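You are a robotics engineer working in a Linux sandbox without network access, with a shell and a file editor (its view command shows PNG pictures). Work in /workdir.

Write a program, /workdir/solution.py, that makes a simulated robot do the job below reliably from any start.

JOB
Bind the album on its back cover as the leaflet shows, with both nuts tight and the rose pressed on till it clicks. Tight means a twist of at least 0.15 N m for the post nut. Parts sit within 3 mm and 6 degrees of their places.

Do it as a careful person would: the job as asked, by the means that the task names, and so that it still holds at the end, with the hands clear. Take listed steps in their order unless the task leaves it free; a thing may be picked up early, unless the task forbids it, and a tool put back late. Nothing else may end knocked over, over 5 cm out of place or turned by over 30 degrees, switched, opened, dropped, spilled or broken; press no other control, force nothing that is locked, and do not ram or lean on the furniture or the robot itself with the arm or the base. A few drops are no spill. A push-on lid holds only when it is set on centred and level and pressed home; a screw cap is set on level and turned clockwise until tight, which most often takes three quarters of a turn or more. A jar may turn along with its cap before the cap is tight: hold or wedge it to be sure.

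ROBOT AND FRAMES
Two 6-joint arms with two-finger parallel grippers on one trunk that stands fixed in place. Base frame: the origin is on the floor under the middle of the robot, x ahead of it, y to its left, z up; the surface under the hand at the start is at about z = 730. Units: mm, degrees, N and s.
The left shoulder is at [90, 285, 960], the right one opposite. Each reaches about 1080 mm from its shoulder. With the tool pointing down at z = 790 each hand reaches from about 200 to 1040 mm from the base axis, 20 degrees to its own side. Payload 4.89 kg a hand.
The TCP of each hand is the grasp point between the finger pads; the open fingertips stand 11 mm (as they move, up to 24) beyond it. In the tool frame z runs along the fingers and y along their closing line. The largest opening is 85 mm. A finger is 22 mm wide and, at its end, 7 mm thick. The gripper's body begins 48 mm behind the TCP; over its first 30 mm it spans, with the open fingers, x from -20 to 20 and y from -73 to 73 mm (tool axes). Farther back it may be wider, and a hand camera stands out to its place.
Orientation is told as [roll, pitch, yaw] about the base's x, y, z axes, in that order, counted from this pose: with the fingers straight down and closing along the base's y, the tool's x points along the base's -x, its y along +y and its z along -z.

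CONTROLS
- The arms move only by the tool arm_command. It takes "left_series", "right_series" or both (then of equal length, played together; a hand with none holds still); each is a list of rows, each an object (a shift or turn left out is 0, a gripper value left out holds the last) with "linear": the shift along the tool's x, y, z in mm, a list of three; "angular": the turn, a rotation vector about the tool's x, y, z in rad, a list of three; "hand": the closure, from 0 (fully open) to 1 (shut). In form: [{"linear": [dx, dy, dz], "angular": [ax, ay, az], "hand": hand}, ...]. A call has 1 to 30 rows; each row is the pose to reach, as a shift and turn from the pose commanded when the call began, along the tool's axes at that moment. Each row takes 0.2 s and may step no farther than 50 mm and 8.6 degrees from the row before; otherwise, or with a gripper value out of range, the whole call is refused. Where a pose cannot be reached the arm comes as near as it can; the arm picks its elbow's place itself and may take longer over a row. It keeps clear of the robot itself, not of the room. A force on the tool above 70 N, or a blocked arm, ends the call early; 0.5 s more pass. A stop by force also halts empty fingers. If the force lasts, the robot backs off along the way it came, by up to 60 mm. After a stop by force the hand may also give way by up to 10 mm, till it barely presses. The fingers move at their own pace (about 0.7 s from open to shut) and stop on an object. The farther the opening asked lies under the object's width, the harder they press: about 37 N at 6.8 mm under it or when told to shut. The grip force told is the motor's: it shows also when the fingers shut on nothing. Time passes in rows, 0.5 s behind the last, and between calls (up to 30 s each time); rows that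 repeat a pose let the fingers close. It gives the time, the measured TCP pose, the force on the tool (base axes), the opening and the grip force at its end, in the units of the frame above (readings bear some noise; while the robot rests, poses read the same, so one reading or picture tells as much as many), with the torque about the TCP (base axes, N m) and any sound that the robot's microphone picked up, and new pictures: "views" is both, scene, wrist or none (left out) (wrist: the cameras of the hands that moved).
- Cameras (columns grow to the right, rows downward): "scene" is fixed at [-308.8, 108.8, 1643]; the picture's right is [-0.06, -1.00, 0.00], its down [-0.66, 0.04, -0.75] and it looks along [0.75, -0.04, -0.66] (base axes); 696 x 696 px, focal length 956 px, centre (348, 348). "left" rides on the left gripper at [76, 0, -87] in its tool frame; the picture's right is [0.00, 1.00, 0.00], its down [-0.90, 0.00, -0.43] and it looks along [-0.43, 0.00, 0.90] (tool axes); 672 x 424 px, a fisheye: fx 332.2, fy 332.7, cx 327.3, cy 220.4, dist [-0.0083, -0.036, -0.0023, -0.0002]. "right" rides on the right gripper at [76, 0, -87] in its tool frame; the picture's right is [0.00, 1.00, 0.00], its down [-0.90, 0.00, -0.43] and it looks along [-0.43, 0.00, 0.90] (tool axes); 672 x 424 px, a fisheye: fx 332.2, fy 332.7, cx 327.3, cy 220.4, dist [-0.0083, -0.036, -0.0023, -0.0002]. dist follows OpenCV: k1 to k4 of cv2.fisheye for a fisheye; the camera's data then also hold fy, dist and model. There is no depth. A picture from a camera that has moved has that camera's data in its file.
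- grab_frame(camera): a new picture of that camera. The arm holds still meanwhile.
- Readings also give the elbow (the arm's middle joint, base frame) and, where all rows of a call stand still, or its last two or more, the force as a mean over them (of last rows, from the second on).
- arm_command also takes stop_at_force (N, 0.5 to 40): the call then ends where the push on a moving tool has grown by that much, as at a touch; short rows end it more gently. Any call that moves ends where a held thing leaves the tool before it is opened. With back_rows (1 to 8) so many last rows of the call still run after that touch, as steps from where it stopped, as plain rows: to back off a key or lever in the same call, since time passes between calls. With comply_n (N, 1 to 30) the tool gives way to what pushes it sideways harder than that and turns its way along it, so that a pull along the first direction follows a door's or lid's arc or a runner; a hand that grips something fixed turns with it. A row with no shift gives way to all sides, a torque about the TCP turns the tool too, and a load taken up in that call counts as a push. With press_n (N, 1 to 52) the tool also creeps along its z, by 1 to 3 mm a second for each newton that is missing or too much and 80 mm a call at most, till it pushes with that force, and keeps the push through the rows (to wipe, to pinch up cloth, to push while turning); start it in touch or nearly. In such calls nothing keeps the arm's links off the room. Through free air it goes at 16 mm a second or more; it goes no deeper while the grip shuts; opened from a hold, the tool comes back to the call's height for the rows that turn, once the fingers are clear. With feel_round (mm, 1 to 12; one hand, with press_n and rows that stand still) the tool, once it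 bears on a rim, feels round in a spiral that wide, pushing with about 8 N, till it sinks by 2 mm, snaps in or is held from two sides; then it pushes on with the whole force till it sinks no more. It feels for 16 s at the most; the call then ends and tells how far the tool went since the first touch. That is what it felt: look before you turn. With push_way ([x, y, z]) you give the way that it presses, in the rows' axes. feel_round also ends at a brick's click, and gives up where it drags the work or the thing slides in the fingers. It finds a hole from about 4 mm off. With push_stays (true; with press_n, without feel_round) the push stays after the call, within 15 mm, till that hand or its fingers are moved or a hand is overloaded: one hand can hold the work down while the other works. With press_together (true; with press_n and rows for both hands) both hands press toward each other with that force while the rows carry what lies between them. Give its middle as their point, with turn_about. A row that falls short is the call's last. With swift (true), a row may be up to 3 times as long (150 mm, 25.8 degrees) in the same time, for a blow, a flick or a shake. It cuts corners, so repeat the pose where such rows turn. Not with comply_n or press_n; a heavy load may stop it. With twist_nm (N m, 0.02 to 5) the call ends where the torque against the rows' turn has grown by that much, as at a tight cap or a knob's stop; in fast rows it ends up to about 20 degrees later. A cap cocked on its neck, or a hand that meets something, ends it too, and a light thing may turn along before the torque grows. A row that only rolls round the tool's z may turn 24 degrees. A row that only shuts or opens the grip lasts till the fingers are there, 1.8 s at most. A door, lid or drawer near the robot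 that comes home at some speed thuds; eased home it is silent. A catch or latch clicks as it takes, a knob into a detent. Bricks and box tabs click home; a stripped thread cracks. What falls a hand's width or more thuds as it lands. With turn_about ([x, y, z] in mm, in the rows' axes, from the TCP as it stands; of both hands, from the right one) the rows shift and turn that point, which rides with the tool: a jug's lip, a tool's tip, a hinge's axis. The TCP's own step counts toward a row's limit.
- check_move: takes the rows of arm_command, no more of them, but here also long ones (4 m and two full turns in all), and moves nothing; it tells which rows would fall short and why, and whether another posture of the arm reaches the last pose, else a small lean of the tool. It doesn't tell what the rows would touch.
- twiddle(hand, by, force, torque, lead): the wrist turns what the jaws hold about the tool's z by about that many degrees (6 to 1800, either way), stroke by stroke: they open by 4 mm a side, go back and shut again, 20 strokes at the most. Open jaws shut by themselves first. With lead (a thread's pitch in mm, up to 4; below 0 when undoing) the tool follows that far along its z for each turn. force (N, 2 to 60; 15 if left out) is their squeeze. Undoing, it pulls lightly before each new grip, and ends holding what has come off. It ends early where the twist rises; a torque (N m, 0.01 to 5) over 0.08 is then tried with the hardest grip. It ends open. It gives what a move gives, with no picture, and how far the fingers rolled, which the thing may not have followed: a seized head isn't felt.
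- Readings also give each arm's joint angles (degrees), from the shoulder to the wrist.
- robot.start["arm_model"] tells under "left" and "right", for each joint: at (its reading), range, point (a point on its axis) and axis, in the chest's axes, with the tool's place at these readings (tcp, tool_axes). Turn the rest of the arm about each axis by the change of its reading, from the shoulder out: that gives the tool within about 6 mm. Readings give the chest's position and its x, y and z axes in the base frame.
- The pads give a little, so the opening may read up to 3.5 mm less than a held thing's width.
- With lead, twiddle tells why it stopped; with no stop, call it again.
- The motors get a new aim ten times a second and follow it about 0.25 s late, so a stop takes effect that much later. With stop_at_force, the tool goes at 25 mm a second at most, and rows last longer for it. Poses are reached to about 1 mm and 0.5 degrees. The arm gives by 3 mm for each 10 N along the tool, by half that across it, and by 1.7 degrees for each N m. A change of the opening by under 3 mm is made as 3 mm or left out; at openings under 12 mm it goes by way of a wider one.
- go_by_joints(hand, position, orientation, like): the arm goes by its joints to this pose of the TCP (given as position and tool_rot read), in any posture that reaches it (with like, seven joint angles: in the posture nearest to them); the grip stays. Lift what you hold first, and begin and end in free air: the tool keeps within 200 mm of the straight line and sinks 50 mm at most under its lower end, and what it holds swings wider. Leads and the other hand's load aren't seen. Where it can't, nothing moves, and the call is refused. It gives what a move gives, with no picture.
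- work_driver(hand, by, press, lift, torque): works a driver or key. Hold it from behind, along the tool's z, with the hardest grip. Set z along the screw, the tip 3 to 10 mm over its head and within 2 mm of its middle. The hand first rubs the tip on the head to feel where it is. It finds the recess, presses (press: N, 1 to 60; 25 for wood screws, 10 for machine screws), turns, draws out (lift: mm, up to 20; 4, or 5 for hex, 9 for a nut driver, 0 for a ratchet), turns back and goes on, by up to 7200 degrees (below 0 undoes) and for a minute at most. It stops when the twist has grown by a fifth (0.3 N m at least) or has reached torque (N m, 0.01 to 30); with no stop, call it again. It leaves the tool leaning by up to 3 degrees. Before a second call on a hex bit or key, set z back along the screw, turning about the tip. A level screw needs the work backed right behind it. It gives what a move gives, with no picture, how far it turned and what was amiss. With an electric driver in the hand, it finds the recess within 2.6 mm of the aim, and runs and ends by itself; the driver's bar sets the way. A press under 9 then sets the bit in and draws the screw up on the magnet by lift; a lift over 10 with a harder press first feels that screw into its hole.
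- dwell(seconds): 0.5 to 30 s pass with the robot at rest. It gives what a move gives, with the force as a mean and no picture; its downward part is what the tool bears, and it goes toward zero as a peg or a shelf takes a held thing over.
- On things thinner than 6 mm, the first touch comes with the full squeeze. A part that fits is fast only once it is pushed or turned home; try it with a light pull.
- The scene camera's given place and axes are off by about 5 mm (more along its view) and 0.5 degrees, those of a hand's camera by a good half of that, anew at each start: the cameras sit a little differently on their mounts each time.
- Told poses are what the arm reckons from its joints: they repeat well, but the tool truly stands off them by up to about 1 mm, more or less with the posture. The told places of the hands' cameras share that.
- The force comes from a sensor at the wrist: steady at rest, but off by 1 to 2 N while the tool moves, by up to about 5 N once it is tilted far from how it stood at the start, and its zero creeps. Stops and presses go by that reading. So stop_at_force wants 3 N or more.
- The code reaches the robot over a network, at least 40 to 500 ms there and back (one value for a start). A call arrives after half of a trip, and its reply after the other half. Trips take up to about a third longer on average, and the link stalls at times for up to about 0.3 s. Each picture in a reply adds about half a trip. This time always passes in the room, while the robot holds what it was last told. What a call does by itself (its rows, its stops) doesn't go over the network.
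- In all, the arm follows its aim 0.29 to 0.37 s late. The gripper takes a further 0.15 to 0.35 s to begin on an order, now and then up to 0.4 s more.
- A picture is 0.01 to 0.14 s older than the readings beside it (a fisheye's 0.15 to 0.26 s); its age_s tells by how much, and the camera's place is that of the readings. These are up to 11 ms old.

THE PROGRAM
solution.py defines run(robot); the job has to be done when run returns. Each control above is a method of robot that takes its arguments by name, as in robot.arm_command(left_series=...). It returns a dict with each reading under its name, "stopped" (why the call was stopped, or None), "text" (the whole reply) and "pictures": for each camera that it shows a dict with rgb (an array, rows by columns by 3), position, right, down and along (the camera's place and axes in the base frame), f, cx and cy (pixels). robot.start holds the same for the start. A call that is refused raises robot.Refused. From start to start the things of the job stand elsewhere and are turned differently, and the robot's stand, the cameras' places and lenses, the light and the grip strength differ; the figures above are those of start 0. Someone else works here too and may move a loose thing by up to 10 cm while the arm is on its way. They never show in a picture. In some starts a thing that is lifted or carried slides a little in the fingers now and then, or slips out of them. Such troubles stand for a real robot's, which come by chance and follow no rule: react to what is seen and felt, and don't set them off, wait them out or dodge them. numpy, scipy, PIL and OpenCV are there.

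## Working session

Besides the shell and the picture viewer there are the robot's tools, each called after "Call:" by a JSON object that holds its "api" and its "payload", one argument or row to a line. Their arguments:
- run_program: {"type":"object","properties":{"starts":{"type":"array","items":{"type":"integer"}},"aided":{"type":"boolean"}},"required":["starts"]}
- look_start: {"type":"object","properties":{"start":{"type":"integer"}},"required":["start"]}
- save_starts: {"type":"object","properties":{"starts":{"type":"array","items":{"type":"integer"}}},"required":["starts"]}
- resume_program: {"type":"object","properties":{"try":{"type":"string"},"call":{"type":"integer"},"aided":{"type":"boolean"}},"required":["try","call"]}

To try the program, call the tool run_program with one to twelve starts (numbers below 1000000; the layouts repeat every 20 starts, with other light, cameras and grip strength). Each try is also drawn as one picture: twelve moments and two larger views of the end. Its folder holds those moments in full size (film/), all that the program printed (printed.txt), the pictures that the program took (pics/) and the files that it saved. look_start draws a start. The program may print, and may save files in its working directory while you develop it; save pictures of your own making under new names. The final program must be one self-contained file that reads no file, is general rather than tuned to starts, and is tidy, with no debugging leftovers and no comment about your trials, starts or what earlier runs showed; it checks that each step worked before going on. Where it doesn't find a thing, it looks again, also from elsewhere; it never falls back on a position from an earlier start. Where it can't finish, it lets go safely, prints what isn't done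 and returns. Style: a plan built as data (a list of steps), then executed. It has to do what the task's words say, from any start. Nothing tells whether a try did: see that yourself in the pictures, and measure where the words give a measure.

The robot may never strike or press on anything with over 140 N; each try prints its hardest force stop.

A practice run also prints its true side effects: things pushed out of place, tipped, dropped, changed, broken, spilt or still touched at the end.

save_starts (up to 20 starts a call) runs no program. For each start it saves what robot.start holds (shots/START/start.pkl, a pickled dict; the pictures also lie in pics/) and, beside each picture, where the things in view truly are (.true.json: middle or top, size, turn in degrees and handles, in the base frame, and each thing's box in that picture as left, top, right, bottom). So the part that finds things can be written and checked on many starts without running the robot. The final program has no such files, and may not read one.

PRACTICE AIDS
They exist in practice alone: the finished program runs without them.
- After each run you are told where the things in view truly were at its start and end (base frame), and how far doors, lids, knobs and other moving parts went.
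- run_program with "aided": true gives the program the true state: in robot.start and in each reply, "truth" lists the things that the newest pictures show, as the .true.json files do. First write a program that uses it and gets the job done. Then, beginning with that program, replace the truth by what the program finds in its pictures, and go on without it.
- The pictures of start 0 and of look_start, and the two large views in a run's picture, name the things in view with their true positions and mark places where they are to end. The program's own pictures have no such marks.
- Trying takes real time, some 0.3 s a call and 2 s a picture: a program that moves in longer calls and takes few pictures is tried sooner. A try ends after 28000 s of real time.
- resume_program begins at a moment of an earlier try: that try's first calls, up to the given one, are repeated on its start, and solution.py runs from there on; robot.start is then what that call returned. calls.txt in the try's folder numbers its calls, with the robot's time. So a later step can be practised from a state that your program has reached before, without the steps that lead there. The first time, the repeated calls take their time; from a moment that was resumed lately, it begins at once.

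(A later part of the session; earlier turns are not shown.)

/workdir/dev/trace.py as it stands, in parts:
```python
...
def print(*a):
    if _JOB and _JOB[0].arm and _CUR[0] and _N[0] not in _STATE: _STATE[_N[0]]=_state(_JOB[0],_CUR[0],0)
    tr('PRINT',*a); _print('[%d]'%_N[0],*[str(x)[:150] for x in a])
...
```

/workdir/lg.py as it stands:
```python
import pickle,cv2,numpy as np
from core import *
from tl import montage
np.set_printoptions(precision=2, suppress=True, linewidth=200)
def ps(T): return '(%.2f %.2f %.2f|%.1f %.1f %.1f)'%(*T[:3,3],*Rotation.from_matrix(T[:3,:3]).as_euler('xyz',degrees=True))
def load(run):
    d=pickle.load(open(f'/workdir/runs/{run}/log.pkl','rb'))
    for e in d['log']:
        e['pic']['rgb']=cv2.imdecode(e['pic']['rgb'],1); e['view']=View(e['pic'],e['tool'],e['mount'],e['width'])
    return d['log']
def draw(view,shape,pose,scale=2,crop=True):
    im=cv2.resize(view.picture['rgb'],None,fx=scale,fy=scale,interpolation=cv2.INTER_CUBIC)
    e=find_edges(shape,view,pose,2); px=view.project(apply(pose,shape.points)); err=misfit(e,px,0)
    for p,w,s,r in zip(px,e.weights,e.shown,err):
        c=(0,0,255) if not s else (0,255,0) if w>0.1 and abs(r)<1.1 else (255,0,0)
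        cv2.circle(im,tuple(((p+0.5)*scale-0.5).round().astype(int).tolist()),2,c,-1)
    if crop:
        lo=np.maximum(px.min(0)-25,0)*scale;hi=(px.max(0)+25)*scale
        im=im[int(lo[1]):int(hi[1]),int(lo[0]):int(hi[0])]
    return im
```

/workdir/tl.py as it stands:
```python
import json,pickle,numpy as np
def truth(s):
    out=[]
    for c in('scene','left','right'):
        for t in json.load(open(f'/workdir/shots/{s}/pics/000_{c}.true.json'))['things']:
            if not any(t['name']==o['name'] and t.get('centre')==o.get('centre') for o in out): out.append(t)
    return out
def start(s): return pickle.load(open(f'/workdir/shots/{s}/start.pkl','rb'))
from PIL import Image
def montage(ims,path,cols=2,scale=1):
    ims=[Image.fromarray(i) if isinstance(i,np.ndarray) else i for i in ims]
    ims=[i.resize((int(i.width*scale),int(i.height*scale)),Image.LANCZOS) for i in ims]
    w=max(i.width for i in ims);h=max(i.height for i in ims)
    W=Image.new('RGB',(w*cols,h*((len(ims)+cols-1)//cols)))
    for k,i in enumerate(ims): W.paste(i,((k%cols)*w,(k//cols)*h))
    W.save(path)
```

Call:
{"api": "run_program", "payload": {
  "starts": [2,3,7,8,10,11,14,16],
  "aided": true
}}

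```text
start 2: the program ran to its end; ended at 835 s after 466 calls; force stops 0; side effects: none; picture: runs/029_start2/film.png
truly, at the start (base frame, mm): green album page middle [587.0, 174.0, 742.0], turned 165.0 degrees; spine spacer middle [707.0, 117.0, 740.0], turned 141.0 degrees; yellow album page middle [877.0, -332.0, 742.0], turned -49.0 degrees; spine spacer middle [891.0, -134.0, 740.0], turned 174.0 degrees; pink album page middle [969.0, -240.0, 742.0], turned -43.0 degrees; spine spacer middle [425.0, -60.0, 740.0], turned -142.0 degrees; blue album page middle [447.0, 81.0, 742.0], turned -43.0 degrees; spine spacer middle [739.0, -268.0, 740.0], turned -164.0 degrees; front cover middle [636.0, -184.0, 742.0], turned -44.0 degrees; post nut middle [382.0, 18.0, 742.0], turned -63.0 degrees; post nut middle [496.0, -48.0, 742.0], turned -152.0 degrees; cover rose middle [771.0, -360.0, 745.0], turned 128.0 degrees; album project board middle [707.0, -113.0, 735.0], turned -45.0 degrees; back cover middle [728.0, -92.0, 767.0], turned -45.0 degrees
truly, at the end (base frame, mm): green album page middle [728.0, -92.0, 746.0], turned -44.0 degrees; spine spacer middle [688.0, -51.0, 747.0], turned 136.0 degrees; yellow album page middle [729.0, -91.0, 757.0], turned -44.0 degrees; spine spacer middle [705.0, -66.0, 770.0], turned 138.0 degrees; pink album page middle [728.0, -93.0, 768.0], turned -45.0 degrees; spine spacer middle [541.0, -24.0, 740.0], turned -142.0 degrees; blue album page middle [447.0, 81.0, 742.0], turned -43.0 degrees; spine spacer middle [688.0, -53.0, 758.0], turned -45.0 degrees; front cover middle [637.0, -184.0, 742.0], turned -44.0 degrees; post nut middle [382.0, 18.0, 742.0], turned -63.0 degrees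; post nut middle [497.0, -48.0, 742.0], turned -152.0 degrees; cover rose middle [772.0, -360.0, 745.0], turned 128.0 degrees; door lever middle [573.0, 801.0, 1021.0], turned to -0.0 degrees (shut 0.0, open 40.0)
truly, parts that move: door lever turns from 0 (shut) to 40 (open) degrees: -0 at the start, -0 to -0 on the way, -0 at the end
[293] put on the third spacer: the spacer sticks on the posts
[335] put on the third spacer: the spacer sticks on the posts
[376] put on the third spacer: the spacer sticks on the posts
[417] put on the third spacer: the spacer sticks on the posts
[459] put on the third spacer: the spacer sticks on the posts
[459] Not done: put on the third spacer; put on the blue page; put on the fourth spacer; put on the front cover; screw on the first nut; screw on the second nut; pres

start 3: the program ran to its end; ended at 1457 s after 612 calls; force stops 0; side effects: none; picture: runs/029_start3/film.png
truly, at the start (base frame, mm): green album page middle [615.0, 184.0, 742.0], turned -42.0 degrees; spine spacer middle [646.0, 262.0, 734.0], turned -135.0 degrees; yellow album page middle [912.0, -297.0, 742.0], turned -49.0 degrees; spine spacer middle [944.0, -51.0, 740.0], turned -68.0 degrees; pink album page middle [1035.0, -201.0, 742.0], turned 63.0 degrees; spine spacer middle [382.0, 44.0, 738.0], turned 40.0 degrees; blue album page middle [523.0, 92.0, 742.0], turned -48.0 degrees; spine spacer middle [806.0, -226.0, 740.0], turned -39.0 degrees; front cover middle [672.0, -148.0, 742.0], turned -44.0 degrees; post nut middle [449.0, 39.0, 742.0], turned -45.0 degrees; post nut middle [506.0, -50.0, 742.0], turned 84.0 degrees; cover rose middle [823.0, -368.0, 745.0], turned -12.0 degrees; album project board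 middle [742.0, -78.0, 735.0], turned -45.0 degrees; back cover middle [764.0, -57.0, 767.0], turned -45.0 degrees
truly, at the end (base frame, mm): green album page middle [763.0, -56.0, 746.0], turned -45.0 degrees; spine spacer middle [724.0, -16.0, 770.0], turned -45.0 degrees; yellow album page middle [763.0, -56.0, 757.0], turned -45.0 degrees; spine spacer middle [724.0, -15.0, 781.0], turned -45.0 degrees; pink album page middle [764.0, -55.0, 768.0], turned -45.0 degrees; spine spacer middle [724.0, -15.0, 758.0], turned -45.0 degrees; blue album page middle [764.0, -56.0, 780.0], turned -46.0 degrees; spine spacer middle [724.0, -15.0, 747.0], turned -45.0 degrees; front cover middle [764.0, -56.0, 792.0], turned -45.0 degrees; post nut middle [702.0, -38.0, 795.0], turned -87.0 degrees; post nut middle [746.0, 6.0, 795.0], turned 62.0 degrees; cover rose middle [815.0, -71.0, 798.0], turned -44.0 degrees
truly, parts that move: door lever turns from 0 (shut) to 40 (open) degrees: -0 at the start, -0 to -0 on the way, -0 at the end
[610] The album is bound.

start 7: the program ran to its end; ended at 1013 s after 546 calls; force stops 0; side effects: none; picture: runs/029_start7/film.png
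truly, at the start (base frame, mm): green album page middle [596.0, -217.0, 742.0], turned -174.0 degrees; spine spacer middle [550.0, -330.0, 740.0], turned -86.0 degrees; yellow album page middle [435.0, -755.0, 742.0], turned -94.0 degrees; spine spacer middle [610.0, -482.0, 740.0], turned 75.0 degrees; pink album page middle [605.0, -798.0, 742.0], turned -177.0 degrees; spine spacer middle [410.0, -330.0, 740.0], turned -93.0 degrees; blue album page middle [437.0, -175.0, 742.0], turned -96.0 degrees; spine spacer middle [410.0, -630.0, 740.0], turned -84.0 degrees; front cover middle [371.0, -518.0, 742.0], turned -76.0 degrees; post nut middle [332.0, -206.0, 742.0], turned -163.0 degrees; post nut middle [332.0, -261.0, 742.0], turned -126.0 degrees; cover rose middle [313.0, -664.0, 745.0], turned -71.0 degrees; album project board middle [470.0, -480.0, 735.0], turned -90.0 degrees; back cover middle [500.0, -480.0, 767.0], turned -90.0 degrees
truly, at the end (base frame, mm): green album page middle [501.0, -479.0, 746.0], turned -90.0 degrees; spine spacer middle [501.0, -422.0, 758.0], turned -90.0 degrees; yellow album page middle [501.0, -479.0, 757.0], turned -90.0 degrees; spine spacer middle [500.0, -422.0, 747.0], turned 90.0 degrees; pink album page middle [501.0, -478.0, 769.0], turned -90.0 degrees; spine spacer middle [501.0, -422.0, 770.0], turned -90.0 degrees; blue album page middle [501.0, -479.0, 780.0], turned -90.0 degrees; spine spacer middle [446.0, -547.0, 748.0], turned -86.0 degrees; front cover middle [371.0, -518.0, 742.0], turned -76.0 degrees; post nut middle [332.0, -206.0, 742.0], turned -163.0 degrees; post nut middle [332.0, -261.0, 742.0], turned -126.0 degrees; cover rose middle [313.0, -664.0, 745.0], turned -71.0 degrees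; back cover middle [500.0, -479.0, 767.0], turned -90.0 degrees; album project board middle [470.0, -480.0, 735.0], turned -90.0 degrees; album leaflet middle [820.0, -485.0, 863.0], turned -97.0 degrees
[355] put on the fourth spacer: the fingers met something over the spacer
[437] put on the fourth spacer: the fingers met something over the spacer
[445] put on the fourth spacer: the fingers met something over the spacer
[484] put on the fourth spacer: no loose spacer is to be seen
[514] put on the fourth spacer: no loose spacer is to be seen
[545] put on the fourth spacer: no loose spacer is to be seen
[545] Not done: put on the fourth spacer; put on the front cover; screw on the first nut; screw on the second nut; press on the rose

start 8: the program ran to its end; ended at 1065 s after 659 calls; force stops 0; side effects: none; picture: runs/029_start8/film.png
truly, at the start (base frame, mm): green album page middle [580.0, 219.0, 742.0], turned -42.0 degrees; spine spacer middle [705.0, 179.0, 740.0], turned -13.0 degrees; yellow album page middle [877.0, -262.0, 742.0], turned -49.0 degrees; spine spacer middle [870.0, -70.0, 740.0], turned 0.0 degrees; pink album page middle [969.0, -170.0, 742.0], turned -43.0 degrees; spine spacer middle [609.0, 78.0, 740.0], turned 117.0 degrees; blue album page middle [488.0, 127.0, 742.0], turned -48.0 degrees; spine spacer middle [724.0, -192.0, 740.0], turned -44.0 degrees; front cover middle [636.0, -113.0, 742.0], turned -44.0 degrees; post nut middle [446.0, 23.0, 742.0], turned 130.0 degrees; post nut middle [384.0, 97.0, 742.0], turned 137.0 degrees; cover rose middle [805.0, -339.0, 745.0], turned -152.0 degrees; album project board middle [707.0, -42.0, 735.0], turned -45.0 degrees; back cover middle [728.0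, -21.0, 767.0], turned -45.0 degrees
truly, at the end (base frame, mm): green album page middle [729.0, -20.0, 746.0], turned -45.0 degrees; spine spacer middle [688.0, 20.0, 758.0], turned -45.0 degrees; yellow album page middle [729.0, -20.0, 757.0], turned -45.0 degrees; spine spacer middle [689.0, 20.0, 769.0], turned -45.0 degrees; pink album page middle [729.0, -19.0, 768.0], turned -45.0 degrees; spine spacer middle [616.0, 78.0, 740.0], turned 118.0 degrees; blue album page middle [729.0, -21.0, 779.0], turned -45.0 degrees; spine spacer middle [689.0, 20.0, 747.0], turned -45.0 degrees; front cover middle [637.0, -113.0, 742.0], turned -44.0 degrees; post nut middle [446.0, 24.0, 742.0], turned 130.0 degrees; post nut middle [384.0, 97.0, 742.0], turned 137.0 degrees; cover rose middle [805.0, -339.0, 745.0], turned -152.0 degrees
[306] put on the fourth spacer: stopped in row 5 (right hand): the held thing left the tool; the commanded pose is now the measured one
[433] put on the fourth spacer: the spacer could not be taken
[508] put on the fourth spacer: the spacer could not be taken
[583] put on the fourth spacer: the spacer could not be taken
[658] put on the fourth spacer: the spacer could not be taken
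[658] Not done: put on the fourth spacer; put on the front cover; screw on the first nut; screw on the second nut; press on the rose

start 10: the program ran to its end; ended at 1340 s after 642 calls; force stops 0; side effects: none; picture: runs/029_start10/film.png
truly, at the start (base frame, mm): green album page middle [540.0, 172.0, 742.0], turned 136.0 degrees; spine spacer middle [661.0, 153.0, 740.0], turned 46.0 degrees; yellow album page middle [877.0, -332.0, 742.0], turned -49.0 degrees; spine spacer middle [897.0, -91.0, 740.0], turned -25.0 degrees; pink album page middle [970.0, -201.0, 742.0], turned -118.0 degrees; spine spacer middle [559.0, -50.0, 740.0], turned -48.0 degrees; blue album page middle [488.0, 57.0, 742.0], turned -48.0 degrees; spine spacer middle [770.0, -223.0, 740.0], turned 143.0 degrees; front cover middle [636.0, -184.0, 742.0], turned -44.0 degrees; post nut middle [425.0, -15.0, 742.0], turned -61.0 degrees; post nut middle [456.0, -39.0, 742.0], turned -45.0 degrees; cover rose middle [825.0, -152.0, 745.0], turned 43.0 degrees; album project board middle [707.0, -113.0, 735.0], turned -45.0 degrees; back cover middle [728.0, -92.0, 767.0], turned -45.0 degrees
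truly, at the end (base frame, mm): green album page middle [729.0, -91.0, 746.0], turned -45.0 degrees; spine spacer middle [678.0, 28.0, 740.0], turned 109.0 degrees; yellow album page middle [729.0, -91.0, 757.0], turned -45.0 degrees; spine spacer middle [689.0, -52.0, 747.0], turned -45.0 degrees; pink album page middle [729.0, -92.0, 768.0], turned -45.0 degrees; spine spacer middle [689.0, -52.0, 758.0], turned -45.0 degrees; blue album page middle [728.0, -92.0, 779.0], turned -45.0 degrees; spine spacer middle [688.0, -51.0, 769.0], turned 135.0 degrees; front cover middle [637.0, -184.0, 742.0], turned -44.0 degrees; post nut middle [425.0, -15.0, 742.0], turned -61.0 degrees; post nut middle [456.0, -39.0, 742.0], turned -45.0 degrees; cover rose middle [817.0, -153.0, 747.0], turned 53.0 degrees
[427] put on the fourth spacer: stopped in row 5 (right hand): the held thing left the tool; the commanded pose is now the measured one
[442] put on the fourth spacer: stopped in row 5 (right hand): the held thing left the tool; the commanded pose is now the measured one
[522] put on the fourth spacer: the spacer could not be taken
[561] put on the fourth spacer: stopped in row 5 (right hand): the held thing left the tool; the commanded pose is now the measured one
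[641] put on the fourth spacer: the spacer could not be taken
[641] Not done: put on the fourth spacer; put on the front cover; screw on the first nut; screw on the second nut; press on the rose

start 11: the program ran to its end; ended at 1233 s after 646 calls; force stops 0; side effects: none; picture: runs/029_start11/film.png
truly, at the start (base frame, mm): green album page middle [580.0, -207.0, 742.0], turned -81.0 degrees; spine spacer middle [550.0, -330.0, 740.0], turned -86.0 degrees; yellow album page middle [389.0, -816.0, 742.0], turned 9.0 degrees; spine spacer middle [624.0, -560.0, 740.0], turned 174.0 degrees; pink album page middle [575.0, -700.0, 742.0], turned 94.0 degrees; spine spacer middle [340.0, -324.0, 740.0], turned 107.0 degrees; blue album page middle [435.0, -205.0, 742.0], turned -93.0 degrees; spine spacer middle [431.0, -596.0, 740.0], turned 71.0 degrees; front cover middle [370.0, -480.0, 742.0], turned -89.0 degrees; post nut middle [322.0, -174.0, 742.0], turned -124.0 degrees; post nut middle [338.0, -235.0, 742.0], turned -156.0 degrees; cover rose middle [524.0, -595.0, 745.0], turned 141.0 degrees; back cover middle [500.0, -480.0, 767.0], turned -90.0 degrees; album project board middle [470.0, -480.0, 735.0], turned -90.0 degrees; album leaflet middle [806.0, -502.0, 863.0], turned -80.0 degrees
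truly, at the end (base frame, mm): green album page middle [501.0, -480.0, 746.0], turned -90.0 degrees; spine spacer middle [521.0, -360.0, 740.0], turned -89.0 degrees; yellow album page middle [501.0, -479.0, 757.0], turned -90.0 degrees; spine spacer middle [502.0, -423.0, 769.0], turned -90.0 degrees; pink album page middle [502.0, -479.0, 768.0], turned -90.0 degrees; spine spacer middle [502.0, -422.0, 758.0], turned 90.0 degrees; blue album page middle [501.0, -480.0, 779.0], turned -90.0 degrees; spine spacer middle [502.0, -422.0, 747.0], turned 90.0 degrees; front cover middle [370.0, -480.0, 742.0], turned -89.0 degrees; post nut middle [322.0, -174.0, 742.0], turned -124.0 degrees; post nut middle [338.0, -235.0, 742.0], turned -156.0 degrees; cover rose middle [524.0, -595.0, 745.0], turned 141.0 degrees; back cover middle [501.0, -480.0, 767.0], turned -90.0 degrees; album project board middle [470.0, -480.0, 735.0], turned -90.0 degrees; album leaflet middle [806.0, -502.0, 863.0], turned -80.0 degrees
[406] put on the fourth spacer: the spacer could not be taken
[415] put on the fourth spacer: stopped in row 5 (right hand): the held thing left the tool; the commanded pose is now the measured one
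[495] put on the fourth spacer: the spacer could not be taken
[570] put on the fourth spacer: the spacer could not be taken
[645] put on the fourth spacer: the spacer could not be taken
[645] Not done: put on the fourth spacer; put on the front cover; screw on the first nut; screw on the second nut; press on the rose

start 14: the program ran to its end; ended at 980 s after 517 calls; force stops 0; side effects: none; picture: runs/029_start14/film.png
truly, at the start (base frame, mm): green album page middle [556.0, -166.0, 742.0], turned -32.0 degrees; spine spacer middle [575.0, -279.0, 740.0], turned -92.0 degrees; yellow album page middle [385.0, -705.0, 742.0], turned -94.0 degrees; spine spacer middle [577.0, -484.0, 740.0], turned -30.0 degrees; pink album page middle [546.0, -701.0, 742.0], turned -3.0 degrees; spine spacer middle [360.0, -280.0, 740.0], turned -93.0 degrees; blue album page middle [385.0, -155.0, 742.0], turned -93.0 degrees; spine spacer middle [388.0, -574.0, 740.0], turned -110.0 degrees; front cover middle [320.0, -430.0, 742.0], turned -89.0 degrees; post nut middle [282.0, -218.0, 742.0], turned -17.0 degrees; post nut middle [277.0, -94.0, 742.0], turned 39.0 degrees; cover rose middle [281.0, -659.0, 745.0], turned 134.0 degrees; folded yellow t-shirt middle [455.0, -955.0, 761.0], turned -89.0 degrees
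truly, at the end (base frame, mm): green album page middle [450.0, -430.0, 746.0], turned -90.0 degrees; spine spacer middle [450.0, -373.0, 770.0], turned -90.0 degrees; yellow album page middle [451.0, -429.0, 757.0], turned -90.0 degrees; spine spacer middle [535.0, -435.0, 756.0], turned -65.0 degrees; pink album page middle [451.0, -430.0, 768.0], turned -90.0 degrees; spine spacer middle [451.0, -373.0, 747.0], turned -90.0 degrees; blue album page middle [452.0, -430.0, 780.0], turned -89.0 degrees; spine spacer middle [451.0, -373.0, 758.0], turned -90.0 degrees; front cover middle [320.0, -430.0, 742.0], turned -89.0 degrees; post nut middle [282.0, -218.0, 742.0], turned -17.0 degrees; post nut middle [277.0, -94.0, 742.0], turned 39.0 degrees; cover rose middle [281.0, -659.0, 745.0], turned 134.0 degrees; back cover middle [451.0, -430.0, 767.0], turned -90.0 degrees; album project board middle [420.0, -430.0, 735.0], turned -90.0 degrees; album leaflet middle [799.0, -433.0, 863.0], turned -95.0 degrees
[192] put on the pink page: stopped in row 7 (right hand): the held thing left the tool; the commanded pose is now the measured one
[358] put on the fourth spacer: no loose spacer is to be seen
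[390] put on the fourth spacer: no loose spacer is to be seen
[422] put on the fourth spacer: no loose spacer is to be seen
[453] put on the fourth spacer: no loose spacer is to be seen
[485] put on the fourth spacer: no loose spacer is to be seen
[516] put on the fourth spacer: no loose spacer is to be seen
[516] Not done: put on the fourth spacer; put on the front cover; screw on the first nut; screw on the second nut; press on the rose

start 16: the program ran to its end; ended at 1508 s after 673 calls; force stops 0; side effects: none; picture: runs/029_start16/film.png
truly, at the start (base frame, mm): green album page middle [606.0, 240.0, 742.0], turned 25.0 degrees; spine spacer middle [658.0, 120.0, 740.0], turned -41.0 degrees; yellow album page middle [877.0, -262.0, 742.0], turned -49.0 degrees; spine spacer middle [882.0, 4.0, 740.0], turned -10.0 degrees; pink album page middle [993.0, -163.0, 742.0], turned 98.0 degrees; spine spacer middle [559.0, 21.0, 740.0], turned -48.0 degrees; blue album page middle [457.0, 152.0, 742.0], turned 140.0 degrees; spine spacer middle [778.0, -161.0, 740.0], turned 58.0 degrees; front cover middle [636.0, -113.0, 742.0], turned -44.0 degrees; post nut middle [385.0, 101.0, 742.0], turned 1.0 degrees; post nut middle [456.0, 32.0, 742.0], turned -45.0 degrees; cover rose middle [803.0, -353.0, 745.0], turned -64.0 degrees; album project board middle [707.0, -42.0, 735.0], turned -45.0 degrees; back cover middle [728.0, -21.0, 767.0], turned -45.0 degrees
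truly, at the end (base frame, mm): green album page middle [729.0, -21.0, 746.0], turned -45.0 degrees; spine spacer middle [689.0, 20.0, 747.0], turned -45.0 degrees; yellow album page middle [729.0, -20.0, 757.0], turned -45.0 degrees; spine spacer middle [690.0, 20.0, 781.0], turned -46.0 degrees; pink album page middle [729.0, -20.0, 768.0], turned -45.0 degrees; spine spacer middle [689.0, 20.0, 770.0], turned -45.0 degrees; blue album page middle [729.0, -21.0, 780.0], turned -46.0 degrees; spine spacer middle [689.0, 20.0, 758.0], turned 135.0 degrees; front cover middle [729.0, -21.0, 792.0], turned -45.0 degrees; post nut middle [711.0, 41.0, 795.0], turned -47.0 degrees; post nut middle [667.0, -3.0, 795.0], turned 160.0 degrees; cover rose middle [779.0, -35.0, 798.0], turned -45.0 degrees
truly, parts that move: door lever turns from 0 (shut) to 40 (open) degrees: -0 at the start, -0 to -0 on the way, -0 at the end
solution.py:1407: UserWarning: Gimbal lock detected. Setting third angle to zero since it is not possible to uniquely determine all angles.
  r=f(self,*a,**k); after(self,r,*a); return r
[671] The album is bound.
```

```bash
cd /workdir && w(){ echo "== $1"; ./tr 029_start$1 150 | awk -F'[][]' -v a=$2 -v b=$3 '$2>=a && $2<=b'; }; w 8 296 385; w 10 415 460; grep -c "TEST DROP" runs/029_start*/trace.txt
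```

```text
== 8
[297]   follow True (609.64 77.76 745.30|0.0 0.0 116.6) s1.00
[300]   follow True (609.76 77.93 744.84|0.0 0.0 116.6) s1.00
[303]   lifted (591.60 68.70 839.20|-179.9 -0.1 -153.6) 20.1
[304]   hold (19.85 0.11 -15.93|0.3 0.7 89.7) s1.00 w 20.1 F [0.4 0.2 0.1] at (-154.74 -14.49 83.34|0.4 0.8 161.3)
[306]   >  {} [598.5, 68.6, 773.0] [0.3, 0.4, 0.6] [-0.05, 0.05, -0.01] 0.0 [' the held thing left the tool; 
[306] PRINT put on the fourth spacer:  the held thing left the tool; 
[312] LOOKFOR spacer (-150.13 -9.43 17.35|-0.2 -0.0 162.0) -> (-150.26 -9.42 4.31|0.0 1.0 162.1)
[313] CHOOSE spacer right relay (20.00 -0.00 -16.50|0.0 0.0 90.0)
[315]   follow True (615.76 77.82 745.78|0.0 0.0 116.8) s1.00
[318]   follow True (615.73 78.05 745.42|0.0 0.0 116.8) s1.00
[321]   lifted (597.50 69.60 839.80|179.8 -0.2 -153.3) 20.1
[322]   hold (20.03 0.13 -16.69|0.3 0.4 89.8) s1.00 w 20.1 F [ 0.5  0.6 -0.3] at (-151.23 -9.60 82.64|0.5 0.2 161.7)
[328] CHOOSE spacer right relay (20.00 -0.00 -16.50|0.0 0.0 90.0)
[330]   follow True (615.48 76.83 745.39|0.0 0.0 117.0) s1.00
[333]   follow True (615.34 77.04 745.56|0.0 0.0 117.0) s1.00
[336]   lifted (597.90 67.50 839.30|-180.0 0.1 -152.8) 20.1
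[337]   hold (20.67 0.21 -17.13|0.6 0.3 90.0) s1.00 w 20.1 F [ 0.4  0.6 -0.3] at (-149.56 -9.87 82.35|0.4 0.3 162.4)
[340]   >  {saf: 5} [596.9, 67.2, 762.3] [0.7, 0.9, 0.8] [-0.12, 0.08, -0.02] 20.1 [' touch']
[343] CHOOSE spacer right relay (20.00 -0.00 -16.50|0.0 0.0 90.0)
[345]   follow True (615.27 76.64 744.97|0.0 0.0 117.0) s1.00
[348]   follow True (614.92 76.68 745.76|0.0 0.0 117.0) s1.00
[352] PRINT put on the fourth spacer: TEST DROP
[358] LOOKFOR spacer (-150.20 -10.91 65.39|0.2 -0.1 162.2) -> (-150.38 -12.55 4.30|-0.0 0.8 161.9)
[359] CHOOSE spacer right relay (20.00 -0.00 -16.50|0.0 0.0 90.0)
[361]   follow True (613.75 76.34 745.15|0.0 0.0 116.6) s1.00
[364]   follow True (613.66 76.25 745.41|0.0 0.0 116.6) s1.00
[367]   lifted (595.70 67.00 838.80|-179.9 -0.4 -153.8) 20.1
[368]   hold (20.32 0.11 -16.60|0.0 0.4 89.7) s1.00 w 20.1 F [ 0.3  0.2 -0.1] at (-150.31 -12.41 81.99|0.3 0.5 161.1)
[374] CHOOSE spacer right relay (20.00 -0.00 -16.50|0.0 0.0 90.0)
[376]   follow True (616.30 77.59 745.07|0.0 0.0 116.6) s1.00
[379]   follow True (616.13 77.79 745.11|0.0 0.0 116.6) s1.00
[382]   lifted (598.40 68.70 839.40|-179.8 0.0 -153.2) 20.1
[383]   hold (20.38 0.07 -16.25|0.4 0.6 89.6) s0.99 w 20.1 F [ 0.2  0.2 -0.7] at (-149.83 -9.08 83.19|0.3 0.8 161.6)
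== 10
[416] CHOOSE spacer right relay (20.70 -0.00 -15.06|-8.0 0.0 90.0)
[418]   follow True (678.80 28.43 746.01|0.0 0.0 107.0) s1.00
[421]   follow True (678.80 28.50 745.63|0.0 0.0 107.0) s1.00
[424]   lifted (660.90 23.40 840.90|180.0 -8.3 -163.1) 20.0
[425]   hold (21.35 -0.09 -15.43|-7.9 0.2 89.6) s1.00 w 20.0 F [-0.8 -0.4 -1. ] at (-120.16 50.37 81.75|0.4 0.2 151.5)
[427]   >  {} [660.6, 22.5, 777.5] [-0.7, -0.6, -0.2] [0.09, -0.09, -0.01] 0.0 [' the held thing left the tool; 
[427] PRINT put on the fourth spacer:  the held thing left the tool; 
[433] LOOKFOR spacer (-119.96 49.75 18.65|0.1 -0.2 152.1) -> (-120.28 49.16 3.65|-0.3 1.0 152.6)
[434] CHOOSE spacer right relay (20.70 -0.00 -15.06|-8.0 0.0 90.0)
[436]   follow True (677.72 28.47 745.46|0.0 0.0 107.5) s1.00
[439]   follow True (677.61 28.54 745.87|0.0 0.0 107.5) s1.00
[442]   >  {} [659.5, 22.5, 840.9] [-0.8, -0.5, -1.0] [0.09, -0.09, -0.03] 0.0 [' the held thing left the tool; 
[442] PRINT put on the fourth spacer:  the held thing left the tool; 
[447] LOOKFOR spacer (-121.17 48.56 82.47|0.0 0.0 152.5) -> (-120.57 49.43 3.75|-0.2 0.8 152.9)
[448] CHOOSE spacer right relay (20.70 -0.00 -15.06|-8.0 0.0 90.0)
[450]   follow True (677.70 28.51 745.75|0.0 0.0 107.8) s1.00
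[453]   follow True (677.71 28.54 745.89|0.0 0.0 107.8) s1.00
[456]   lifted (660.40 23.40 841.30|179.7 -7.9 -162.1) 20.0
[457]   hold (20.65 0.12 -15.33|-7.5 -0.3 90.1) s0.99 w 20.0 F [-1.  -0.3 -1.2] at (-121.39 49.88 82.37|0.4 -0.7 152.9)
runs/029_start10/trace.txt:6
runs/029_start11/trace.txt:7
runs/029_start14/trace.txt:4
runs/029_start16/trace.txt:9
runs/029_start2/trace.txt:3
runs/029_start3/trace.txt:8
runs/029_start7/trace.txt:4
runs/029_start8/trace.txt:3
```

```bash
cd /workdir; w(){ echo "== $1"; ./tr 029_start$1 150 | awk -F'[][]' -v a=$2 -v b=$3 '$2>=a && $2<=b'; }; w 2 240 282; w 7 335 380;  w 7 425 455; w 14 310 360; cat > /tmp/p.py <<'EOF'
from lg import *
ims=[]
for s,ns in ((2,(255,262)),(7,(440,452)),(14,(322,333))):
    L=[e for e in load(f'029_start{s}') if ns[0]<=e['n']<=ns[1]]
    print([e['n'] for e in L]); ims+=[e['pic']['rgb'] for e in L[:2]]
montage(ims,'/workdir/v/a.png',2,1)
EOF
./py /tmp/p.py
```

```text
== 2
[241]   felt ((-57, 0), 15.600000000000001) 25.50
[241]   spine -0.1
[241] DONE put on the pink page t 470.8
[242] CHOOSE spacer right direct (0.00 0.00 -16.50|0.0 0.0 -90.0)
[244]   follow True (890.92 -133.72 745.25|0.0 0.0 -6.0) s1.00
[247]   follow True (890.91 -133.83 746.14|0.0 0.0 -6.0) s1.00
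[250]   lifted (891.30 -133.70 839.60|-179.7 0.2 -96.2) 19.8
[251]   hold (0.36 0.07 -17.46|-0.8 -0.4 -89.9) s0.95 w 19.8 F [-0.1 -0.2 -0.2] at (145.40 85.86 81.64|-0.6 -0.7 38.8)
[253] PRINT put on the third spacer: TEST DROP
[258] LOOKFOR spacer (-57.23 -0.93 82.24|-0.1 0.1 0.0) -> (-38.20 7.02 33.22|0.1 -1.7 3.9)
[259] CHOOSE spacer right direct (0.00 0.00 -16.50|0.0 0.0 90.0)
[261]   follow True (423.54 -61.26 744.49|3.9 -21.6 38.0) s1.00
[264]   follow True (423.32 -61.46 745.12|4.1 -21.7 38.0) s1.00
[267]   lifted (419.00 -66.40 846.30|158.1 -3.9 130.0) 19.8
[268]   hold (0.19 0.06 -17.58|-1.2 -0.1 89.9) s1.00 w 19.8 F [-0.2 -1.3  0.2] at (-236.47 -193.73 89.94|3.1 -21.9 83.3)
[270]   hold (0.30 0.07 -17.75|-1.2 0.6 89.9) s0.83 w 19.8 F [ 0.5 -0.5  0.3] at (-56.51 -0.62 76.74|-0.3 0.6 179.6)
[273]   lined (0.12 -0.13 0.35|0.0 0.0 -0.4)
[275]   hold (0.39 0.04 -18.01|-1.4 -0.1 89.9) s0.89 w 19.8 F [ 0.1 -0.8  0.7] at (-56.95 0.35 60.58|-0.2 -0.7 -179.9)
[276]   >  {saf: 7} [687.3, -51.1, 800.8] [0.0, -0.3, 1.9] [0.08, -0.05, -0.01] 19.8 [' touch']
[277]   hold (0.36 0.07 -17.95|-1.6 -0.4 89.9) s0.76 w 19.8 F [-0.1 -0.4  1.3] at (-57.18 -0.37 42.84|-0.2 -0.5 -179.9)
[279]   >  {saf: 7} [687.6, -50.5, 800.7] [0.1, -0.4, 1.3] [0.08, -0.03, -0.02] 19.8 [' touch']
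[280]   hold (0.31 0.08 -17.84|-1.5 -0.6 89.9) s0.79 w 19.8 F [-0.1 -0.8  1.1] at (-57.24 0.15 42.86|0.1 -0.2 -179.8)
[282]   >  {saf: 10} [687.5, -50.6, 800.7] [1.0, 0.4, 1.9] [-0.02, 0.07, -0.01] 19.8 [' touch']
== 7
[335]   hold (-1.49 0.31 -24.67|-0.2 0.5 -0.1) s0.78 w 24.0 F [-0.2 -0.8  0.1] at (-0.35 0.22 54.22|0.2 0.0 -0.0)
[336]   >  {saf: 7} [500.7, -480.8, 807.6] [-0.1, -0.7, 0.7] [0.14, -0.03, 0.0] 24.0 [' touch']
[337]   hold (-1.85 0.17 -24.74|-0.1 8.1 -0.1) s0.68 w 24.0 F [-0.5 -0.7  0.6] at (-0.55 0.53 42.85|0.2 7.7 0.1)
[340]   hold (-1.85 0.27 -24.85|-0.2 8.3 -0.1) s0.45 w 24.0 F [ 0.6 -1.7  2.9] at (-0.44 0.20 36.83|-0.0 0.5 0.1)
[344]   >  {saf: 5} [500.0, -423.4, 800.9] [0.4, -0.2, 1.9] [0.03, -0.05, 0.04] 13.7 [' touch']
[345]   >  {'press_n': 20} [500.8, -423.2, 800.3] [-2.0, 0.3, 19.4] [0.02, 0.06, 0.0] 13.9 []
[348]   felt ((-57, 0), 26.9) 36.90
[348]   spine -0.0
[348] DONE put on the blue page t 611.0
[349] CHOOSE spacer right direct (0.00 0.00 -16.50|0.0 0.0 -90.0)
[351]   follow True (447.16 -547.15 752.88|0.0 0.0 -86.5) s0.76
[354]   follow True (447.15 -547.07 752.85|0.0 0.0 -86.5) s0.75
[355]   >  {saf: 6} [446.3, -547.0, 788.9] [-0.3, -0.5, 0.7] [0.09, -0.08, 0.03] 28.8 [' touch']
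[355] PRINT put on the fourth spacer: the fingers met something over the spacer
[357] CHOOSE spacer right direct (0.00 0.00 -16.50|0.0 0.0 -90.0)
[359]   follow False (447.15 -547.07 752.85|0.0 0.0 -86.5) s0.74
[363] LOOKFOR spacer (67.31 -53.52 12.75|0.0 0.0 3.4) -> None
[373] survey fro(371.75 -517.41 737.92|-0.6 -0.0 -76.1) nut(332.36 -260.89 746.72|-0.2 0.6 -89.9) nut(332.71 -205.80 747.15|0.2 -0.2 -89.9) ros(312.92
== 7
[430] survey fro(371.98 -517.91 738.60|-0.2 -0.2 -75.9) spa(446.84 -547.24 751.30|-2.6 -0.3 -86.8) nut(332.68 -261.05 747.16|-0.4 0.8 -88.7) nut(332.8
[431] CHOOSE spacer right direct (0.00 0.00 -16.50|0.0 0.0 -90.0)
[433]   follow True (447.06 -547.32 752.49|0.0 0.0 -86.5) s0.77
[436]   follow True (446.96 -547.23 752.99|0.0 0.0 -86.5) s0.75
[437]   >  {saf: 6} [447.2, -547.0, 788.9] [0.3, -1.4, 1.2] [0.2, -0.02, 0.0] 28.8 [' touch']
[437] PRINT put on the fourth spacer: the fingers met something over the spacer
[439] CHOOSE spacer right direct (0.00 0.00 -16.50|0.0 0.0 -90.0)
[441]   follow True (446.75 -547.39 753.11|0.0 0.0 -86.5) s0.78
[444]   follow True (446.70 -547.24 753.74|-2.6 -3.0 -86.4) s0.76
[445]   >  {saf: 6} [447.2, -547.9, 789.1] [0.4, -0.4, 0.9] [0.09, 0.03, 0.02] 28.8 [' touch']
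[445] PRINT put on the fourth spacer: the fingers met something over the spacer
[447] CHOOSE spacer right direct (0.00 0.00 -16.50|0.0 0.0 -90.0)
[449]   follow False (446.70 -547.24 753.74|-2.6 -3.0 -86.4) s0.75
[453] LOOKFOR spacer (67.47 -53.97 13.64|-2.6 -3.0 3.6) -> None
== 14
[311]   follow True (536.96 -434.73 761.33|-18.9 9.5 -64.7) s0.93
[314]   follow False (536.96 -434.73 761.33|-18.9 9.5 -64.7) s0.51
[318] LOOKFOR spacer (5.38 87.06 21.33|-18.9 9.5 25.3) -> (4.42 85.74 24.29|-3.4 11.4 33.6)
[319] CHOOSE spacer right direct (0.00 0.00 -16.50|0.0 0.0 -90.0)
[321]   follow True (536.50 -434.95 762.00|-19.0 9.0 -64.5) s0.93
[324]   follow False (536.50 -434.95 762.00|-19.0 9.0 -64.5) s0.51
[328] LOOKFOR spacer (5.60 86.60 22.00|-19.0 9.0 25.4) -> None
[338] survey fro(320.08 -429.87 738.14|-0.7 -0.4 -88.8) nut(282.33 -218.02 747.94|0.5 0.5 -92.2) nut(276.74 -94.47 746.76|0.4 -0.1 -90.0) ros(281.15 -
[358] survey fro(320.15 -430.04 738.29|-0.7 -0.2 -88.8) nut(281.93 -217.96 747.46|0.2 0.2 -89.9) nut(276.87 -94.14 747.31|1.3 1.0 -91.0) ros(281.56 -6
[358] PRINT put on the fourth spacer: no loose spacer is to be seen
[256, 258, 261]
[441, 444, 449, 451]
[324, 326, 328, 330, 332]
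```

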